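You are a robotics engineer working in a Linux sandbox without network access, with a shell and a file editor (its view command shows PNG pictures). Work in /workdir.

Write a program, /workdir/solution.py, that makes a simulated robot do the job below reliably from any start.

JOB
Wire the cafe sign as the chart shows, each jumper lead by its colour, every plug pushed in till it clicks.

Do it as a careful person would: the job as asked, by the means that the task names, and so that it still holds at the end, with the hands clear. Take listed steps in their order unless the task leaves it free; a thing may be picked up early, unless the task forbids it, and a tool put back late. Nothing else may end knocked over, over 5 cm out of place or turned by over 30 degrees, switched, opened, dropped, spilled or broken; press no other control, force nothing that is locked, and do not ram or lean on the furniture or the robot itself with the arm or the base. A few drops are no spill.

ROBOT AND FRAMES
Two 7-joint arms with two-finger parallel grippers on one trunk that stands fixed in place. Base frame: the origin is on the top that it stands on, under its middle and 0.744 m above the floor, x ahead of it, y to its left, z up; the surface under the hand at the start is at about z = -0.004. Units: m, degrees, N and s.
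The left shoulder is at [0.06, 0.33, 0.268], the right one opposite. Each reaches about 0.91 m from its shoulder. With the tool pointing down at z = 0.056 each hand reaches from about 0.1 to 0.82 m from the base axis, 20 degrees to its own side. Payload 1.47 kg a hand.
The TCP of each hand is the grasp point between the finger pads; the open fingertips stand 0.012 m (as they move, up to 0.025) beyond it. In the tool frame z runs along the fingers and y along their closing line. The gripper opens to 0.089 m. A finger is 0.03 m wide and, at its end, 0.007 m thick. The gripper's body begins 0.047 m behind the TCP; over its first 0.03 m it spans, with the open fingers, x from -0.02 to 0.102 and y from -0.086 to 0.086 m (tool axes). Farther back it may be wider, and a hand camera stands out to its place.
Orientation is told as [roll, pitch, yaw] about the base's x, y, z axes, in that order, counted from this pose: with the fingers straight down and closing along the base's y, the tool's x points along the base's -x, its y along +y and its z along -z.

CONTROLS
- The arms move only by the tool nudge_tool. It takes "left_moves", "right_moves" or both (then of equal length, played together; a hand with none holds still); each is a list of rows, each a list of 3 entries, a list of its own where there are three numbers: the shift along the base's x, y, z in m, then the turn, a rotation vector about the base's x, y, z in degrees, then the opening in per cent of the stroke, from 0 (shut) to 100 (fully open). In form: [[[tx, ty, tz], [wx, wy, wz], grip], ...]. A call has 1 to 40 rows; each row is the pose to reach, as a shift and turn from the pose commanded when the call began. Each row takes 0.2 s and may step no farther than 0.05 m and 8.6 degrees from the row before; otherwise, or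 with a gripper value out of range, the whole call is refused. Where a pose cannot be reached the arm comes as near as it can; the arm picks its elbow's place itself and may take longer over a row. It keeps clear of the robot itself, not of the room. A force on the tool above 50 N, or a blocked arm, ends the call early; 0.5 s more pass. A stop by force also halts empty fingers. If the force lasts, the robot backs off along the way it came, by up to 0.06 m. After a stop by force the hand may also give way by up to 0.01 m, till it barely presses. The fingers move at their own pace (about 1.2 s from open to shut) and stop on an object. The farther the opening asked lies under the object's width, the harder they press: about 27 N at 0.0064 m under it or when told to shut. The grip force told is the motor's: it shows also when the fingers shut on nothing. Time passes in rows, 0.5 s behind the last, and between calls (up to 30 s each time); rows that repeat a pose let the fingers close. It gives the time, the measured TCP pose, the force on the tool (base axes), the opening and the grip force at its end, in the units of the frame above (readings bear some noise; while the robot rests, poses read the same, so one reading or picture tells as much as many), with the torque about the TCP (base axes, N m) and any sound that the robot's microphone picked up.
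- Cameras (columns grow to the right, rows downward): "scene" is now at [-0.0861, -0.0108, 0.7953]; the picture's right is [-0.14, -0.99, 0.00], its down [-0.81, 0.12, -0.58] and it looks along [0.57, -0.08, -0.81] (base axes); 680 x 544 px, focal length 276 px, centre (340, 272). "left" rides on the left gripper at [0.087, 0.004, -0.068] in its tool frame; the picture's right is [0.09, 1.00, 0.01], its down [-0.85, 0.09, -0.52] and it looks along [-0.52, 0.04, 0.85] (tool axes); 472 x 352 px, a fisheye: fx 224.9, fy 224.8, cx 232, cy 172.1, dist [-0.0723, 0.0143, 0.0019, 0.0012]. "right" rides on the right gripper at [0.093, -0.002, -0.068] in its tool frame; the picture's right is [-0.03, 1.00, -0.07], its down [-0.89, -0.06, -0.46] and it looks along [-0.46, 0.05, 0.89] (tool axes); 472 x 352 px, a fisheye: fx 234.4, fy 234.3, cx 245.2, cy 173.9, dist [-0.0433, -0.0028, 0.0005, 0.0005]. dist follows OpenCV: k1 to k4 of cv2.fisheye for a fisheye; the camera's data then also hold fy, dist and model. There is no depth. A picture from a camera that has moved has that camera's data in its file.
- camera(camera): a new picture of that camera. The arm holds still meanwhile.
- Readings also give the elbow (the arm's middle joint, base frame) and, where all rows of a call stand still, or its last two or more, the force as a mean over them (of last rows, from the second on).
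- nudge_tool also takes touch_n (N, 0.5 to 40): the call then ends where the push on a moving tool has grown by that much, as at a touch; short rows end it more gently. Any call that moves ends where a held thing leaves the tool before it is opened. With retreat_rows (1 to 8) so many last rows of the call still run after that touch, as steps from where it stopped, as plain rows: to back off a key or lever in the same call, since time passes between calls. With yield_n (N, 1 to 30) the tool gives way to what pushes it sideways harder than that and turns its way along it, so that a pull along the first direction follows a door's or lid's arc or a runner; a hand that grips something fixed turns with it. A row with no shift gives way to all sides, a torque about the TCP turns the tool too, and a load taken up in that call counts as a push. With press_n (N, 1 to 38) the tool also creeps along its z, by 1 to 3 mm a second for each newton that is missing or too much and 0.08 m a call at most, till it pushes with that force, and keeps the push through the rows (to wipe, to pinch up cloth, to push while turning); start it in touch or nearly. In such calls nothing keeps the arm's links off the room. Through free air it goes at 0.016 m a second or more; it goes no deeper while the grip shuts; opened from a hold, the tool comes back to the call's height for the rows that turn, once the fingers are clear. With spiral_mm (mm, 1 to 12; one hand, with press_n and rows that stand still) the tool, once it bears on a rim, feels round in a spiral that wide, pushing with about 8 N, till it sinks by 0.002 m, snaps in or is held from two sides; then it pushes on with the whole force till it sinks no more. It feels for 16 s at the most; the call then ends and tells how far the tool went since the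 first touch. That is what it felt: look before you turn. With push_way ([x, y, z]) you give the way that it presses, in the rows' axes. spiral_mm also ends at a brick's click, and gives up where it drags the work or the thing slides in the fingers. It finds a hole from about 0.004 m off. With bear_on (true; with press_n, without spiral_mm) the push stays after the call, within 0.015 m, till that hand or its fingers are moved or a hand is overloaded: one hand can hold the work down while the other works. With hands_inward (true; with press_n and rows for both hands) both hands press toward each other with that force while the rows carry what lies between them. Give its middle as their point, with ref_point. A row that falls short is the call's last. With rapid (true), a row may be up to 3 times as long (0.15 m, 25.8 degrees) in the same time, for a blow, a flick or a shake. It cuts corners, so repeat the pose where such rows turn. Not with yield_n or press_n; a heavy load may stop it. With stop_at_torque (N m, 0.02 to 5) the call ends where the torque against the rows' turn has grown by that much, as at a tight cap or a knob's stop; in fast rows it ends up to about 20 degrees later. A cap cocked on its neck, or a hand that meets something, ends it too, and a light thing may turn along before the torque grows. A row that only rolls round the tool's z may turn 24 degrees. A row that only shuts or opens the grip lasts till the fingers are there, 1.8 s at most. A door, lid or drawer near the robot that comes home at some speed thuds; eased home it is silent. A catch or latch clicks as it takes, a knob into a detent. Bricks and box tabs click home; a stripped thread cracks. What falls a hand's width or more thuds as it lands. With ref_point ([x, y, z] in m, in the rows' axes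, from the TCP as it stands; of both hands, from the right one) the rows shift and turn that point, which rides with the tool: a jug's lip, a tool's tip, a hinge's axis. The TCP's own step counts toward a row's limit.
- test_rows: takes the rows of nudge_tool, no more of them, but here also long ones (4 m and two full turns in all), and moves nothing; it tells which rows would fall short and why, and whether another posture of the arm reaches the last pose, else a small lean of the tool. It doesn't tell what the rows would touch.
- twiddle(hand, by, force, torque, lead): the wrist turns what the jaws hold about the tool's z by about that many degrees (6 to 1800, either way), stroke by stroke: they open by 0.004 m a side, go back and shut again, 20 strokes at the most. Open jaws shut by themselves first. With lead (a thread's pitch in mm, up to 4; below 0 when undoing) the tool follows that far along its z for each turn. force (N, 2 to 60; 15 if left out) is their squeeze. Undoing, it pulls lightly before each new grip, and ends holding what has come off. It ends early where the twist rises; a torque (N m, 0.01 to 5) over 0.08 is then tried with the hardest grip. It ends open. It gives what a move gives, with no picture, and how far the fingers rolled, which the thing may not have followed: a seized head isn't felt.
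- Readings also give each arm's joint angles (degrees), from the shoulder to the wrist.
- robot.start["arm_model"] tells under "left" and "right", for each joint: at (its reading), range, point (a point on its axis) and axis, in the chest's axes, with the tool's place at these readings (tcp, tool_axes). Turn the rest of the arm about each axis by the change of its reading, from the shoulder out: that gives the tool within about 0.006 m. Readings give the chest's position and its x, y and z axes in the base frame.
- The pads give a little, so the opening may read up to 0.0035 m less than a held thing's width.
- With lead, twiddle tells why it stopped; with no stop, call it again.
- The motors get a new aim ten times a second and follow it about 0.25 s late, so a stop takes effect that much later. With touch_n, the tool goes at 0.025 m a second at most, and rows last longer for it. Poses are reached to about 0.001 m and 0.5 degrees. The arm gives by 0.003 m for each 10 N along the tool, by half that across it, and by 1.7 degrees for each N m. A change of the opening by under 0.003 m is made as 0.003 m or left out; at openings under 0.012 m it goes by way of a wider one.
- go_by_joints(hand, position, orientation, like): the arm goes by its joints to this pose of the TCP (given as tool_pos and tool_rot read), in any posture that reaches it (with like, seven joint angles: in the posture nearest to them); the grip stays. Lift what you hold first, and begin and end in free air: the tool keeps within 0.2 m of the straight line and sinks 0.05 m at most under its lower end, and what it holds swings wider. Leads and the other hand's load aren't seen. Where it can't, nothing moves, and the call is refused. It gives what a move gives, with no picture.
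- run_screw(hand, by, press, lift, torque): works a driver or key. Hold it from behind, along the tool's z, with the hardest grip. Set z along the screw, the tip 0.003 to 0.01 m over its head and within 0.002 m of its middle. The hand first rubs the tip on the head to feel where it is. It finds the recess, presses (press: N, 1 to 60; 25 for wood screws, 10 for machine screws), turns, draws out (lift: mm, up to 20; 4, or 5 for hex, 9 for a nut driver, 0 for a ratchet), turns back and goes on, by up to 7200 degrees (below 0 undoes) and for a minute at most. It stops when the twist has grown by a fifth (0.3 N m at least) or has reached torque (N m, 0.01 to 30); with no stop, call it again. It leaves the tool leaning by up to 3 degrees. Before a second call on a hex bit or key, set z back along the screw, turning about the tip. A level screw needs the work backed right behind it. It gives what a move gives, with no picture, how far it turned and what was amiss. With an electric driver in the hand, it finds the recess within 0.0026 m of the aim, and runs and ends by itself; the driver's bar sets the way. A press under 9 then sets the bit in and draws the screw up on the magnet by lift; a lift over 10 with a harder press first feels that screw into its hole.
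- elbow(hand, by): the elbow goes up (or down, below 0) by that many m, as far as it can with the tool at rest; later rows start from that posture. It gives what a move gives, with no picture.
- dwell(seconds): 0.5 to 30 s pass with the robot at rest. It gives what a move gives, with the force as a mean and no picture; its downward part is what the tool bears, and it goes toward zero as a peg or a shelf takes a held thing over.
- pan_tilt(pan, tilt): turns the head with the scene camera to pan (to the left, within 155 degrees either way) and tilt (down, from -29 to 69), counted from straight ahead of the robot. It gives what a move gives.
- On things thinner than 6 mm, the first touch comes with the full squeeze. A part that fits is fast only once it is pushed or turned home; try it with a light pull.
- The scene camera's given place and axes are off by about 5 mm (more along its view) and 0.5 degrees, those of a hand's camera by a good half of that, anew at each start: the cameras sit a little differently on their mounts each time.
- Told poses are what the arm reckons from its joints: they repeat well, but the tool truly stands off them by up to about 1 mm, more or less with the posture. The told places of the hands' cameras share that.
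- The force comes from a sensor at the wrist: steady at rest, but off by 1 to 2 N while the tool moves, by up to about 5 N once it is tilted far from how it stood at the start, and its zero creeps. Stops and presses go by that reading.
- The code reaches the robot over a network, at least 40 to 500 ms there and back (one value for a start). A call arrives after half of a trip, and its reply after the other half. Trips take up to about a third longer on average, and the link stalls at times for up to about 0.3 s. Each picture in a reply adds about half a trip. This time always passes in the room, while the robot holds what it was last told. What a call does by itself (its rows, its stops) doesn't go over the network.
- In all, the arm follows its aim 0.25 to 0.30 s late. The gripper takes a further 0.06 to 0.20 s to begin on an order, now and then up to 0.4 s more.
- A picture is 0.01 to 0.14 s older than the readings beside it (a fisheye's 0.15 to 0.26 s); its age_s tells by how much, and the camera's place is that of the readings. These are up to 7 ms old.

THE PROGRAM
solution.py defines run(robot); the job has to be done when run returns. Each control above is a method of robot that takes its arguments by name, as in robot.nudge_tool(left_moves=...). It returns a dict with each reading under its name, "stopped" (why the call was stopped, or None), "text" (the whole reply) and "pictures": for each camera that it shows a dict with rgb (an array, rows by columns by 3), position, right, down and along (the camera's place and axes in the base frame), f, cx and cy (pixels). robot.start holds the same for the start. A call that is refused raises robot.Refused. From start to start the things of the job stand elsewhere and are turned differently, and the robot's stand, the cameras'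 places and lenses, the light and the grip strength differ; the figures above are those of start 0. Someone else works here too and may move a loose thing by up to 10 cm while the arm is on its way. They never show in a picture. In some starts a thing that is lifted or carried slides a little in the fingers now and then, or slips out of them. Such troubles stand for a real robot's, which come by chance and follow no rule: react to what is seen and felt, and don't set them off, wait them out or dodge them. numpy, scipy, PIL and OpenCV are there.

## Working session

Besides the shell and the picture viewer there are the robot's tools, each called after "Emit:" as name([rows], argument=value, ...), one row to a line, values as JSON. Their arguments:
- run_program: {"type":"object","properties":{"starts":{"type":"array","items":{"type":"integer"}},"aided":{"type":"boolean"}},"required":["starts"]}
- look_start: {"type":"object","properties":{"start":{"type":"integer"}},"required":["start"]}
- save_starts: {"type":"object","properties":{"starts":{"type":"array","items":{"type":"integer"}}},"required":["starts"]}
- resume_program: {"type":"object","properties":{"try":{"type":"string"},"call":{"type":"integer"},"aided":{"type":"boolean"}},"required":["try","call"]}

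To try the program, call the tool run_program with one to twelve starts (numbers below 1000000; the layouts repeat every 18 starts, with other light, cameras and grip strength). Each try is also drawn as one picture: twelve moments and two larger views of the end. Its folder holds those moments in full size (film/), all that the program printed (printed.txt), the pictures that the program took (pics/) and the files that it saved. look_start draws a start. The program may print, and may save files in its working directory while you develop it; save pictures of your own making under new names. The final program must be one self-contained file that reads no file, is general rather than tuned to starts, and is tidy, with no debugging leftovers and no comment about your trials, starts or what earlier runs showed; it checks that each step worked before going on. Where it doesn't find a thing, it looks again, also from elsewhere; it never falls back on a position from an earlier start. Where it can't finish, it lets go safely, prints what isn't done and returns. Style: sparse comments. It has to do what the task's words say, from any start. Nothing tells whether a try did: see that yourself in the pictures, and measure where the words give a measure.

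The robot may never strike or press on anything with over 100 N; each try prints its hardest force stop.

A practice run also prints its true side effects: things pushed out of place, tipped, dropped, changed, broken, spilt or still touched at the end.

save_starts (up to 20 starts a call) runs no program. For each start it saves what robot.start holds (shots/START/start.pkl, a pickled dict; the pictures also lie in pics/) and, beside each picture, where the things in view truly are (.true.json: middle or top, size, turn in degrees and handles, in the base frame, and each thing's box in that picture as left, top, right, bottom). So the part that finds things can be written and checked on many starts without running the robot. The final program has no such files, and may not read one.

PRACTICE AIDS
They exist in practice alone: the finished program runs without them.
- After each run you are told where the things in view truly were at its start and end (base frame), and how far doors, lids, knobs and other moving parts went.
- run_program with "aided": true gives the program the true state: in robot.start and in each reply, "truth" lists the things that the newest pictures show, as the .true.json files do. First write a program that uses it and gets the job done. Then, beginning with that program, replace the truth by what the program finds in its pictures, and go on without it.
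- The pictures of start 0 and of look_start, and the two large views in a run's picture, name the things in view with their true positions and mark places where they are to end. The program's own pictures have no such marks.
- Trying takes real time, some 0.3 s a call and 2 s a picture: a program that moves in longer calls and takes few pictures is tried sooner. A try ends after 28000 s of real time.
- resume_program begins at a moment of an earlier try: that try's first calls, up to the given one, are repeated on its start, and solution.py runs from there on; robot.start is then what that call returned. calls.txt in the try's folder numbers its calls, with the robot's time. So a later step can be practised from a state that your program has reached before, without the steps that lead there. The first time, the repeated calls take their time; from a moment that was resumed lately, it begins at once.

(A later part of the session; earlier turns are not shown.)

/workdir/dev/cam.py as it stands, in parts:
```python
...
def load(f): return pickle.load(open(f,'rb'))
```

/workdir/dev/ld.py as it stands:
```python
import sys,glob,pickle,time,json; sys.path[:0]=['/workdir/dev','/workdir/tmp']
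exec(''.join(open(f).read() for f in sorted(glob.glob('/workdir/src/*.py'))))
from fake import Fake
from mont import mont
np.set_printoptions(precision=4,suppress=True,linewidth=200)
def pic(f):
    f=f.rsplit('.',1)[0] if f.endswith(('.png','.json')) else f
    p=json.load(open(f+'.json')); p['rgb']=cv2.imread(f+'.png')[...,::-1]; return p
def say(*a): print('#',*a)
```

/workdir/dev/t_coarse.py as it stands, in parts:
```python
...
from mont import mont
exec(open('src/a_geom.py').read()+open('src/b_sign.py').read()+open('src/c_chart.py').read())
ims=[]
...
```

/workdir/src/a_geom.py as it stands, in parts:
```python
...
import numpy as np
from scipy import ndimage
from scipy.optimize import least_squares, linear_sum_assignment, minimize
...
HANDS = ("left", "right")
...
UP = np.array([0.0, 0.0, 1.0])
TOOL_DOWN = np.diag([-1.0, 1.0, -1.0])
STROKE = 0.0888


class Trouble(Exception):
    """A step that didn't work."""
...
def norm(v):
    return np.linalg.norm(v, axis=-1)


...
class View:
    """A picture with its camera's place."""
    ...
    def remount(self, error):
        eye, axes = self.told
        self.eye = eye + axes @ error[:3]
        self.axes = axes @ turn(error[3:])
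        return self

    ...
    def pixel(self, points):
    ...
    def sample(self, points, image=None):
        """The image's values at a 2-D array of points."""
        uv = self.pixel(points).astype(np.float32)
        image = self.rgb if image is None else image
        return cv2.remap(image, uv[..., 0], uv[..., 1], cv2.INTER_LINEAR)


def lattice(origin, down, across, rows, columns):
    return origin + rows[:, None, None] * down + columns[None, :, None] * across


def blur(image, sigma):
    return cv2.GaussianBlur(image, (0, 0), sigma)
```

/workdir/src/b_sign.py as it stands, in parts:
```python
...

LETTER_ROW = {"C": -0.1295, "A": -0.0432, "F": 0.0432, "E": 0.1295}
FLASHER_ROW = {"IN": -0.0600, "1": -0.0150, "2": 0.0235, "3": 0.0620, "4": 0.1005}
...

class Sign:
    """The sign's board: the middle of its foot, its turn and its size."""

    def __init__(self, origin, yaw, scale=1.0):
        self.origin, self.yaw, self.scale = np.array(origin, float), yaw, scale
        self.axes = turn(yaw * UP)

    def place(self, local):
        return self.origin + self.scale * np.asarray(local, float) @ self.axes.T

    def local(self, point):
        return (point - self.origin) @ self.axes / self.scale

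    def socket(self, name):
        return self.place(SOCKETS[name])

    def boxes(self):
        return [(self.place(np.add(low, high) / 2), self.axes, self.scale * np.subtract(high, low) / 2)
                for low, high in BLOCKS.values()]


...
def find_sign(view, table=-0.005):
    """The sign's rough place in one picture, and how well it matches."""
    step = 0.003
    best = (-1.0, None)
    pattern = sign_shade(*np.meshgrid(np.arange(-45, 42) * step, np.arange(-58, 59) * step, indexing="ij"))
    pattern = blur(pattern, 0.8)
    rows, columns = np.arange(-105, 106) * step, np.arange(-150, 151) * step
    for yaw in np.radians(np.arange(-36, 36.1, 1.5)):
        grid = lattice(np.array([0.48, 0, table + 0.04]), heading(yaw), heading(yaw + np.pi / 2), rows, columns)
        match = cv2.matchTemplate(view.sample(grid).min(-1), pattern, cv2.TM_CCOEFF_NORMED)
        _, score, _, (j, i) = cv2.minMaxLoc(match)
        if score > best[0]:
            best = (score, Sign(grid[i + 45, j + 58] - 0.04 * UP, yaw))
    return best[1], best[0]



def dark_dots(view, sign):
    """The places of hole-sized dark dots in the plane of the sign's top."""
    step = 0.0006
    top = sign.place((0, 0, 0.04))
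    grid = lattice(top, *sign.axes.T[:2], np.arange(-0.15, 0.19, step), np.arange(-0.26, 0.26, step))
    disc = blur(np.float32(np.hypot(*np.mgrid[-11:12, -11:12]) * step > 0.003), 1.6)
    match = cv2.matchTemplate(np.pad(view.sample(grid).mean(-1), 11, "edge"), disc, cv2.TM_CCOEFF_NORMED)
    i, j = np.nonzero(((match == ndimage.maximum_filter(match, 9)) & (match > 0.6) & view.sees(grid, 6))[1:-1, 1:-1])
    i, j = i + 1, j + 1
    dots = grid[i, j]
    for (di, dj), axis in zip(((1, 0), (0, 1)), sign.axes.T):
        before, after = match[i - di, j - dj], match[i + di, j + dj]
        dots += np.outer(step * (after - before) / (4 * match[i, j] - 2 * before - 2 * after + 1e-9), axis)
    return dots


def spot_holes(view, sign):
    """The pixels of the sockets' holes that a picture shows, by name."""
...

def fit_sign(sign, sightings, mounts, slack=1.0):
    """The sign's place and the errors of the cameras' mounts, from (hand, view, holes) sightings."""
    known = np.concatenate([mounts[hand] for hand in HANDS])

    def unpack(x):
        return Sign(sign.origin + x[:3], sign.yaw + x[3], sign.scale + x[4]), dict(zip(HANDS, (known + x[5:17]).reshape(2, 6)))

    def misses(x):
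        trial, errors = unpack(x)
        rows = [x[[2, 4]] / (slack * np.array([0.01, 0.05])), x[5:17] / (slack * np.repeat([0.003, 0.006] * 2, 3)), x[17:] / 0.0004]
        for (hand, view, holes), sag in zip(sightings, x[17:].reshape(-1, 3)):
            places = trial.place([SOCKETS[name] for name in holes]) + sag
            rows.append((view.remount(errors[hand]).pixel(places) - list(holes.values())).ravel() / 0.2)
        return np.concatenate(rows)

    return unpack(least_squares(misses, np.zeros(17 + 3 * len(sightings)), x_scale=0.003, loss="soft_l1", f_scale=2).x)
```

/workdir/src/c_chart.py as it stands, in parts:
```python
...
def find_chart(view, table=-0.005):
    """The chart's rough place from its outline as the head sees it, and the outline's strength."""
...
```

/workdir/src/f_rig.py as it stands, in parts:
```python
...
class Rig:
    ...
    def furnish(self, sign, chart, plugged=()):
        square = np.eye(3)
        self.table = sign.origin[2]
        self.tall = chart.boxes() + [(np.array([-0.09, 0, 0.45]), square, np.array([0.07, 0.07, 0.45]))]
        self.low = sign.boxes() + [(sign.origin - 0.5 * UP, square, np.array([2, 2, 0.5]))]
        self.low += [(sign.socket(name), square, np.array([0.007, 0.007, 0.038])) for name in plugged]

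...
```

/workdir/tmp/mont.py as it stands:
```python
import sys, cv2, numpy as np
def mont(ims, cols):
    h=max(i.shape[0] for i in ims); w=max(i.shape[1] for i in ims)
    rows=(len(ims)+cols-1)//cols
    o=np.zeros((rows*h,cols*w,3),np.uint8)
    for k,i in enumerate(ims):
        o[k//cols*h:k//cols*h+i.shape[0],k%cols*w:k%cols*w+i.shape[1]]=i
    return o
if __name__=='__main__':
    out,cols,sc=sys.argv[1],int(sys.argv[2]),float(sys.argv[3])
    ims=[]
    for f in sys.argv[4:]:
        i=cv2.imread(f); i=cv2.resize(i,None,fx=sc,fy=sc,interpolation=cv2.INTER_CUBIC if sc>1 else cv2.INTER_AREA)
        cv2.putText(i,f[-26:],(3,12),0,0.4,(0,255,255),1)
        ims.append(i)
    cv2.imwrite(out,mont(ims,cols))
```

```bash
cd /workdir && python3 - <<'E'
s=open('src/b_sign.py').read()
i=s.index('LETTER_ROW ='); j=s.index('class Sign')
s=s[:i]+'''LETTER_ROW = {"C": -0.1296, "A": -0.0432, "F": 0.0432, "E": 0.1296}
FLASHER_ROW = {"IN": -0.0600, "1": -0.0149, "2": 0.0236, "3": 0.0620, "4": 0.1005}
SOCKETS = {"SUPPLY": (0.0470, -0.1396, 0),
           **{"FLASHER " + name: (0.0709, v, 0) for name, v in FLASHER_ROW.items()},
           **{"LETTER " + name: (-0.0300, v, 0) for name, v in LETTER_ROW.items()}}
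SIGN_HEIGHT = 0.0475
# Lowest and highest corner in the sign's frame.
BLOCKS = {"base": ((-0.139, -0.182, -SIGN_HEIGHT), (0.139, 0.182, -0.030)),
          "letters": ((-0.129, -0.167, -SIGN_HEIGHT), (-0.012, 0.167, 0)),
          "flasher": ((0.042, -0.084, -SIGN_HEIGHT), (0.113, 0.121, 0)),
          "supply": ((0.022, -0.171, -SIGN_HEIGHT), (0.127, -0.104, 0))}


'''+s[j:]
s=s.replace("the middle of its foot","the middle of its top")
s=s.replace("np.array([0.48, 0, table + 0.04])","np.array([0.48, 0, table + SIGN_HEIGHT])").replace("grid[i + 45, j + 58] - 0.04 * UP","grid[i + 45, j + 58]")
s=s.replace("    top = sign.place((0, 0, 0.04))\n    grid = lattice(top,","    grid = lattice(sign.origin,")
i=s.index('def fit_sign')
s=s[:i]+'''def fit_sign(sign, sightings):
    """The sign's place and the error of a camera's mount, from that camera's views and their holes."""
    def moved(x):
        return Sign(sign.origin + x[:3], sign.yaw + x[3], sign.scale + x[4])

    def misses(x):
        rows = [x / np.array([0.02] * 3 + [0.05] * 2 + [0.003] * 3 + [0.006] * 3 + [0.0002] * 3 * len(sightings))]
        for (view, holes), sag in zip(sightings, x[11:].reshape(-1, 3)):
            places = moved(x).place([SOCKETS[name] for name in holes]) + sag
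            rows.append((view.remount(x[5:11]).pixel(places) - list(holes.values())).ravel() / 0.15)
        return np.concatenate(rows)

    fit = least_squares(misses, np.zeros(11 + 3 * len(sightings)), x_scale=0.003, loss="soft_l1", f_scale=2)
    return moved(fit.x), fit.x[5:11], np.abs(fit.x[11:]).max()
'''
open('src/b_sign.py','w').write(s)
s=open('src/f_rig.py').read()
s=s.replace("self.table = sign.origin[2]","self.table = sign.origin[2] - SIGN_HEIGHT * sign.scale").replace("(sign.origin - 0.5 * UP, square","((self.table - 0.5) * UP, square")
open('src/f_rig.py','w').write(s)
E
cat > dev/t_survey.py <<'E'
exec(open('/workdir/dev/ld.py').read())
ims=[]
for d in sys.argv[1:]:
    sc=View(pic(d+'/pics/000_scene')); sign,_=find_sign(sc); ch,_=find_chart(sc)
    for h in HANDS:
        fs=sorted(glob.glob(d+f'/pics/*{h}.png'))
        S=[(v,spot_holes(v,sign)) for v in (View(pic(f)) for f in fs[1:5])]
        sg,m,sag=fit_sign(sign,S)
        print(h,[len(H) for v,H in S],sg.origin,np.degrees(sg.yaw).round(2),sg.scale.round(4),m,sag.round(5))
        v=View(pic(fs[5])).remount(m)
        ims.append(v.sample(lattice(ch.origin,ch.rise,ch.across,np.arange(0.32,-0.02,-0.001),np.arange(-0.24,0.24,0.001)))[...,::-1].astype(np.uint8))
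cv2.imwrite('tmp/a.png',mont(ims,3))
E
python3 dev/t_survey.py runs/009_start14 runs/009_start0  runs/009_start9; python3 -c "import PIL; print(PIL.__version__); from PIL import ImageFont; print(ImageFont.load_default(20))"
```

```text
left [10, 10, 10, 10] [0.4768 0.0114 0.046 ] 5.9 1.0179 [ 0.0005 -0.0007  0.      0.     -0.0032  0.0056] 0.00019
right [10, 8, 10, 10] [0.4777 0.0121 0.0468] 6.03 0.9989 [-0.0008 -0.0014 -0.0001  0.0071 -0.0007  0.0125] 0.00015
left [10, 9, 10, 9] [ 0.5073 -0.0454  0.0425] 0.02 0.9809 [ 0.0001  0.0015  0.0002 -0.0008 -0.0034  0.0076] 0.00015
right [10, 10, 10, 9] [ 0.5077 -0.0452  0.0423] 0.21 0.9853 [-0.0001 -0.002  -0.0008 -0.0051  0.002   0.0076] 0.00018
left [10, 10, 10, 10] [0.4442 0.1025 0.0437] 7.84 0.9926 [ 0.0013  0.0018  0.0002  0.0037 -0.0022  0.002 ] 0.00015
right [10, 9, 10, 10] [0.4441 0.1027 0.0438] 7.92 1.0162 [-0.0022  0.0015  0.0006 -0.0021 -0.0059  0.0082] 0.00016
12.3.0
<PIL.ImageFont.FreeTypeFont object at 0x7f338df6dd30>
```

View /workdir/tmp/a.png

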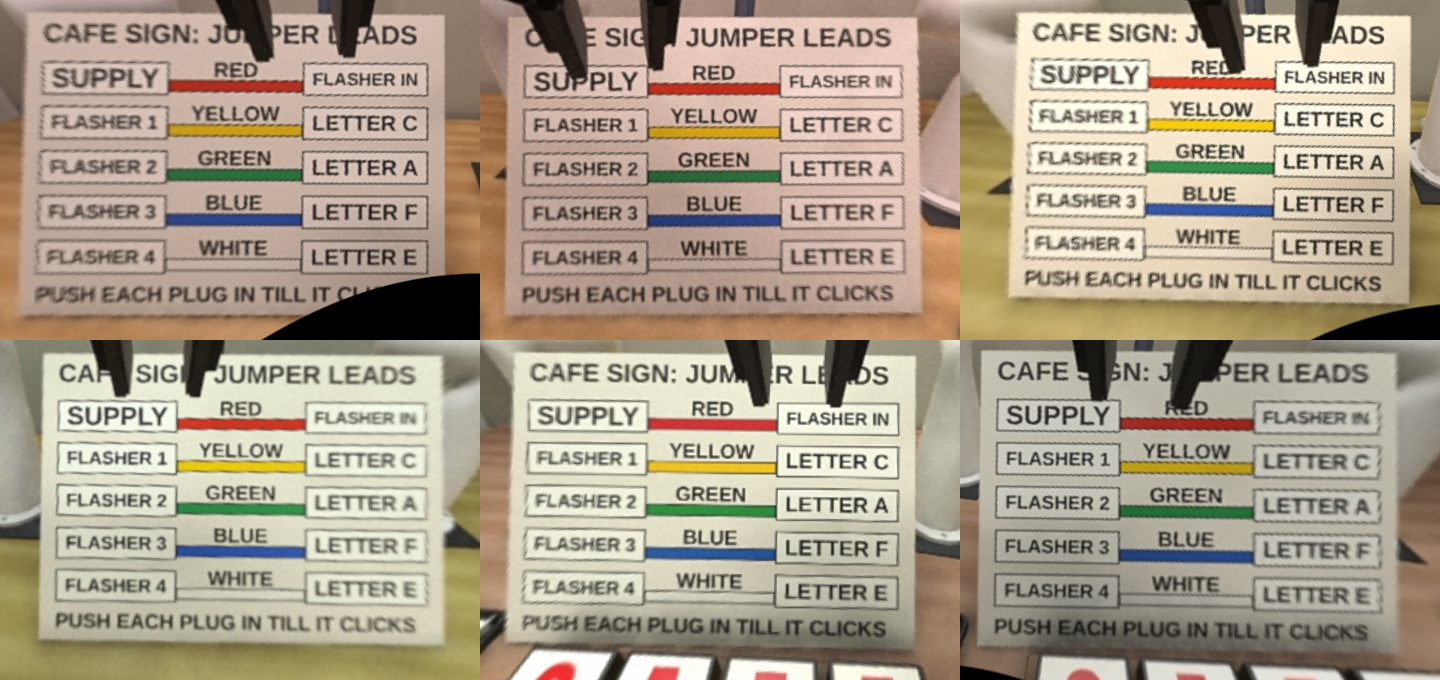

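```bash
cd /workdir && python3 - <<'E'
s=open('src/b_sign.py').read()
s=s.replace("""    fit = least_squares(misses, np.zeros(11 + 3 * len(sightings)), x_scale=0.003, loss="soft_l1", f_scale=2)
""","""    fit = least_squares(misses, np.zeros(11 + 3 * len(sightings)), x_scale=0.003)
    fit = least_squares(misses, fit.x, x_scale=0.003, loss="soft_l1", f_scale=2)
""")
open('src/b_sign.py','w').write(s)
s=open('src/a_geom.py').read()
s=s.replace("from scipy import ndimage","from PIL import Image, ImageDraw, ImageFont\nfrom scipy import ndimage")
s=s.replace("STROKE = 0.0888\n",'''STROKE = 0.0888
COLOURS = {"red": (0.85, 0.16, 0.13), "yellow": (0.95, 0.8, 0.1), "green": (0.15, 0.62, 0.27),
           "blue": (0.14, 0.32, 0.85), "white": (1.0, 1.0, 1.0)}
''')
open('src/a_geom.py','w').write(s)
E
cat >> src/c_chart.py <<'E'


def lettering(text):
    sheet = Image.new("L", (900, 140))
    ImageDraw.Draw(sheet).text((10, 5), text, 255, ImageFont.load_default(100), stroke_width=3)
    return np.float32(sheet.crop(sheet.getbbox()))


def likeness(ink, name):
    """How well the ink of a box on the chart, at 2 pixels a millimetre, spells a name."""
    def match(image, shape, scale):
        shape = np.pad(cv2.resize(shape, None, fx=scale, fy=scale, interpolation=cv2.INTER_AREA), 3)
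        return cv2.matchTemplate(image, blur(shape, 1.2), cv2.TM_CCOEFF_NORMED).max()

    whole, last = lettering(name), lettering(name[-1])
    scales = np.array([206, 214, 222]) / whole.shape[1]
    return max(match(ink, whole, s) for s in scales) + max(match(ink[:, -54:], last, s) for s in scales)


def read_chart(view, chart):
    """The chart's rows as (colour, socket, socket)."""
    rows, columns = np.arange(0.265, 0.03, -0.001), np.arange(-0.11, 0.11, 0.001)
    middle = view.sample(lattice(chart.origin, chart.rise, chart.across, rows, columns))
    middle /= np.percentile(middle, 70, (0, 1))
    labels, count = ndimage.label(ndimage.binary_opening(np.ptp(middle, axis=-1) > 0.22, np.ones((4, 4))))
    bars = [np.nonzero(labels == k + 1) for k in range(count)]
    bars = [(i, j) for i, j in bars if 115 < np.ptp(j) < 155]
    colours, drawn, seen = ["white"] * 5, [], []
    for i, j in bars:
        row = int(np.clip(round((0.236 - rows[i].mean()) / 0.0435), 0, 4))
        colours[row] = min(COLOURS, key=lambda name: norm(np.median(middle[i, j], 0) - COLOURS[name]))
        line = np.polyfit(columns[j], rows[i], 1)
        for end, across in ((-0.067, columns[j].min()), (0.067, columns[j].max())):
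            drawn.append((end, -0.0435 * row, 1))
            seen.append(chart.place(across, np.polyval(line, across)))
    if set(colours) != set(COLOURS):
        raise Trouble("the chart's colours can't be made out")
    across, up, origin = np.linalg.lstsq(drawn, seen)[0]
    scores = []
    for row, side in itertools.product(range(5), (-1, 1)):
        box = origin + 0.131 * side * across + (0.0065 - 0.0435 * row) * up
        ink = -view.sample(lattice(box, up, across, np.arange(26, -27, -1) / 2000, np.arange(-120, 121) / 2000)).mean(-1)
        scores.append([likeness(ink, name) for name in SOCKETS])
    order = linear_sum_assignment(scores, maximize=True)[1]
    if min(score[k] for score, k in zip(scores, order)) < 0.9:
        raise Trouble("the chart's words can't be made out")
    names = [list(SOCKETS)[k] for k in order]
    return list(zip(colours, names[::2], names[1::2]))
E
cat > dev/t_survey.py <<'E'
exec(open('/workdir/dev/ld.py').read())
_l=linear_sum_assignment
def linear_sum_assignment(s,maximize):
    s=np.array(s); r=_l(s,maximize=True); t=s[:,r[1]]; d=np.diag(t); mg=d[:,None]+d[None]-t-t.T+np.eye(10)*9
    print('   min',d.min().round(2),'margin',mg.min().round(2),np.unravel_index(mg.argmin(),mg.shape)[0],end=' '); return r
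for d in sys.argv[1:]:
    sc=View(pic(d+'/pics/000_scene')); sign,_=find_sign(sc); ch,_=find_chart(sc)
    for h in HANDS:
        fs=sorted(glob.glob(d+f'/pics/*{h}.png'))
        S=[(v,spot_holes(v,sign)) for v in (View(pic(f)) for f in fs[1:5])]
        sg,m,sag=fit_sign(sign,S)
        print(h,[len(H) for v,H in S],sg.origin,np.degrees(sg.yaw).round(2),sg.scale.round(4),m,sag.round(5))
        v=View(pic(fs[5])).remount(m)
        try: print(' '.join(c[0]+a[-1]+b[-1] for c,a,b in read_chart(v,ch)))
        except Trouble as e: print(e)
E
python3 dev/t_survey.py runs/009_start14 runs/009_start0  runs/009_start9
```

```text
left [10, 10, 10, 10] [0.4768 0.0114 0.046 ] 5.9 1.0179 [ 0.0005 -0.0007  0.      0.     -0.0032  0.0056] 0.00019Traceback (most recent call last):
  File "/workdir/dev/t_survey.py", line 14, in <module>
    try: print(' '.join(c[0]+a[-1]+b[-1] for c,a,b in read_chart(v,ch)))
                                                      ~~~~~~~~~~^^^^^^
  File "<string>", line 340, in read_chart
  File "<string>", line 314, in likeness
  File "<string>", line 314, in <genexpr>
  File "<string>", line 310, in match
cv2.error: OpenCV(4.12.0) /io/opencv/modules/imgproc/src/templmatch.cpp:1179: error: (-215:Assertion failed) _img.size().height <= _templ.size().height && _img.size().width <= _templ.size().width in function 'matchTemplate'
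```

```bash
cd /workdir && sed -i 's/fx=scale, fy=scale/fx=scale, fy=0.76 * scale/' src/c_chart.py && python3 dev/t_survey.py runs/009_start14 runs/009_start0  runs/009_start9 | grep -v "^left\|^right"; python3 - <<'E'
exec(open('/workdir/dev/ld.py').read())
for n in SOCKETS: l=lettering(n); print(n,l.shape, 107/l.shape[1]*l.shape[0]*0.76)
E
```

```text
   min 1.67 margin 0.32 7 rYN y1C g2A b3F w4E
   min 1.66 margin 0.35 7 rYN y1C g2A b3F w4E
   min 1.64 margin 0.33 2 rYN y1C g2A b3F w4E
   min 1.6 margin 0.4 7 rYN y1C g2A b3F w4E
   min 1.63 margin 0.27 2 rYN y1C g2A b3F w4E
   min 1.56 margin 0.38 7 rYN y1C g2A b3F w4E
SUPPLY (79, 366) 17.552677595628413
FLASHER IN (79, 540) 11.896814814814816
FLASHER 1 (79, 490) 13.110775510204084
FLASHER 2 (79, 502) 12.797370517928286
FLASHER 3 (79, 502) 12.797370517928286
FLASHER 4 (79, 504) 12.7465873015873
LETTER C (79, 444) 14.4690990990991
LETTER A (76, 442) 13.98262443438914
LETTER F (77, 433) 14.4610623556582
LETTER E (76, 434) 14.24036866359447
```

```bash
cd /workdir && grep -v "^$\|allow a turn\|^{}" runs/007_start0/printed.txt | grep "^[0-9]\|snap" | cut -c1-150 | head -30; python3 - <<'E'
import pickle
L=pickle.load(open('/workdir/runs/009_start0/log.pkl','rb'))
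for n,name,kw,r in L[10:18]:
    print(n,name,[t['name'] for t in r.get('truth',[])] if 'truth' in r else None)
print([t for t in L[17][3]['truth'] if 'sign' in t['name']])
E
```

```text
45.3 [0.5561, -0.206, 0.0788] [0.4, -38.9, 90.0] [-8.0, 3.8, 9.7] [0.29, 0.36, 0.22] 0.0124
46.5 [0.5559, -0.206, 0.0788] [0.1, -38.8, 90.0] [-5.4, 3.1, 8.7] [0.29, 0.26, 0.16] 0.0124
47.9 [0.5556, -0.2063, 0.0784] [-0.4, -38.6, 90.0] [-2.3, 2.2, 7.3] [0.2, 0.11, 0.08] 0.0124
49.1 [0.5556, -0.2063, 0.0784] [-0.5, -38.5, 90.0] [-1.6, 2.0, 6.9] [0.2, 0.13, 0.09] 0.0124
50.3 [0.5554, -0.2062, 0.0784] [-0.7, -38.5, 90.1] [0.5, 2.2, 5.7] [0.16, 0.05, 0.05] 0.0124
51.7 [0.5554, -0.2063, 0.0783] [-0.6, -38.6, 90.0] [-1.6, 0.7, 10.1] [0.2, 0.12, 0.08] 0.0124
52.9 [0.5554, -0.2064, 0.0783] [-0.6, -38.7, 90.1] [-2.6, 0.7, 12.4] [0.23, 0.17, 0.11] 0.0124
54.1 [0.5553, -0.2064, 0.0783] [-0.8, -38.7, 90.1] [-0.6, 0.8, 11.3] [0.21, 0.1, 0.09] 0.0124
55.5 [0.5553, -0.2065, 0.0781] [-0.8, -38.9, 90.2] [-2.3, 0.5, 15.2] [0.31, 0.15, 0.11] 0.0124
56.7 [0.5551, -0.2065, 0.0781] [-1.1, -38.9, 90.2] [-0.3, 0.6, 14.4] [0.29, 0.07, 0.07] 0.0124
57.9 [0.5551, -0.2066, 0.078] [-1.1, -38.9, 90.3] [-0.9, 0.5, 15.8] [0.36, 0.1, 0.08] 0.0124
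59.3 [0.5551, -0.2065, 0.0777] [-1.1, -39.0, 90.3] [-1.5, 0.6, 18.1] [0.32, 0.13, 0.1] 0.0124
60.5 [0.5549, -0.2066, 0.0774] [-1.3, -39.1, 90.4] [-0.4, 0.6, 19.3] [0.38, 0.09, 0.09] 0.0124
61.7 [0.5547, -0.206, 0.0734] [-1.4, -38.9, 90.4] [1.2, 1.6, 16.0] [0.29, 0.01, 0.03] 0.0124
    | heard : snap
63.1 [0.5546, -0.2061, 0.0734] [-1.4, -39.0, 90.5] [0.5, 1.2, 17.6] [0.34, 0.02, 0.06] 0.0124
64.3 [0.5546, -0.2061, 0.0734] [-1.4, -39.0, 90.5] [-0.5, 1.5, 20.2] [0.28, 0.05, 0.08] 0.0124
65.5 [0.5546, -0.2061, 0.0733] [-1.4, -39.1, 90.5] [-3.1, 0.0, 24.9] [0.3, 0.13, 0.14] 0.0124
66.9 [0.5546, -0.2061, 0.0733] [-1.4, -39.1, 90.5] [0.1, 1.3, 23.6] [0.33, 0.16, 0.11] 0.0124
68.1 [0.5546, -0.2061, 0.0733] [-1.4, -39.1, 90.5] [-1.5, 0.2, 26.0] [0.33, 0.17, 0.13] 0.0124
69.3 [0.5546, -0.2061, 0.0732] [-1.5, -39.4, 90.6] [-3.7, 0.2, 30.0] [0.44, 0.18, 0.15] 0.0124
70.7 [0.5546, -0.2061, 0.0731] [-1.6, -39.4, 90.6] [-0.5, 1.4, 29.1] [0.44, 0.2, 0.13] 0.0124
71.9 [0.5545, -0.2061, 0.0731] [-1.8, -39.5, 90.6] [0.8, 1.4, 30.3] [0.44, 0.16, 0.09] 0.0124
73.1 [0.5547, -0.206, 0.0723] [-1.6, -39.7, 90.6] [-3.5, 0.3, 33.8] [0.58, 0.19, 0.13] 0.0124
74.6 [0.5546, -0.2058, 0.0722] [-1.8, -39.6, 90.6] [-0.2, 1.2, 32.1] [0.56, 0.2, 0.12] 0.0124
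75.8 [0.5545, -0.2058, 0.0721] [-2.0, -39.7, 90.7] [0.8, 1.2, 33.3] [0.57, 0.13, 0.04] 0.0124
77.0 [0.5544, -0.2055, 0.0714] [-1.7, -39.5, 90.5] [-0.7, 1.9, 37.1] [0.36, 0.3, 0.02] 0.0124
10 go_by_joints ['red jumper lead', 'red jumper plug', 'red jumper plug', 'yellow jumper lead', 'yellow jumper plug', 'yellow jumper plug', 'green jumper lead', 'green jumper plug', 'green jumper plug', 'blue jumper lead', 'blue jumper plug', 'blue jumper plug', 'white jumper lead', 'white jumper plug', 'white jumper plug', 'black parts tray']
11 camera ['red jumper lead', 'red jumper plug', 'red jumper plug', 'yellow jumper lead', 'yellow jumper plug', 'yellow jumper plug', 'green jumper lead', 'green jumper plug', 'green jumper plug', 'blue jumper lead', 'blue jumper plug', 'blue jumper plug', 'white jumper lead', 'white jumper plug', 'white jumper plug', 'black parts tray']
12 go_by_joints ['red jumper lead', 'red jumper plug', 'red jumper plug', 'yellow jumper lead', 'yellow jumper plug', 'yellow jumper plug', 'green jumper lead', 'green jumper plug', 'green jumper plug', 'blue jumper lead', 'blue jumper plug', 'blue jumper plug', 'white jumper lead', 'white jumper plug', 'white jumper plug', 'black parts tray']
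13 go_by_joints ['red jumper lead', 'red jumper plug', 'red jumper plug', 'yellow jumper lead', 'yellow jumper plug', 'yellow jumper plug', 'green jumper lead', 'green jumper plug', 'green jumper plug', 'blue jumper lead', 'blue jumper plug', 'blue jumper plug', 'white jumper lead', 'white jumper plug', 'white jumper plug', 'black parts tray']
14 go_by_joints ['red jumper lead', 'red jumper plug', 'red jumper plug', 'yellow jumper lead', 'yellow jumper plug', 'yellow jumper plug', 'green jumper lead', 'green jumper plug', 'green jumper plug', 'blue jumper lead', 'blue jumper plug', 'blue jumper plug', 'white jumper lead', 'white jumper plug', 'white jumper plug', 'black parts tray']
15 go_by_joints ['red jumper lead', 'red jumper plug', 'red jumper plug', 'yellow jumper lead', 'yellow jumper plug', 'yellow jumper plug', 'green jumper lead', 'green jumper plug', 'green jumper plug', 'blue jumper lead', 'blue jumper plug', 'blue jumper plug', 'white jumper lead', 'white jumper plug', 'white jumper plug', 'cafe sign board']
16 dwell ['red jumper lead', 'red jumper plug', 'red jumper plug', 'yellow jumper lead', 'yellow jumper plug', 'yellow jumper plug', 'green jumper lead', 'green jumper plug', 'green jumper plug', 'blue jumper lead', 'blue jumper plug', 'blue jumper plug', 'white jumper lead', 'white jumper plug', 'white jumper plug', 'cafe sign board']
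17 camera ['red jumper lead', 'red jumper plug', 'red jumper plug', 'yellow jumper lead', 'yellow jumper plug', 'yellow jumper plug', 'green jumper lead', 'green jumper plug', 'green jumper plug', 'blue jumper lead', 'blue jumper plug', 'blue jumper plug', 'white jumper lead', 'white jumper plug', 'white jumper plug', 'cafe sign board']
[{'name': 'cafe sign board', 'centre': [0.506, -0.046, 0.019], 'size': [0.363, 0.277, 0.046], 'yaw': 91.0, 'tilt': 0, 'foot_top_z': [-0.004, 0.042]}]
```

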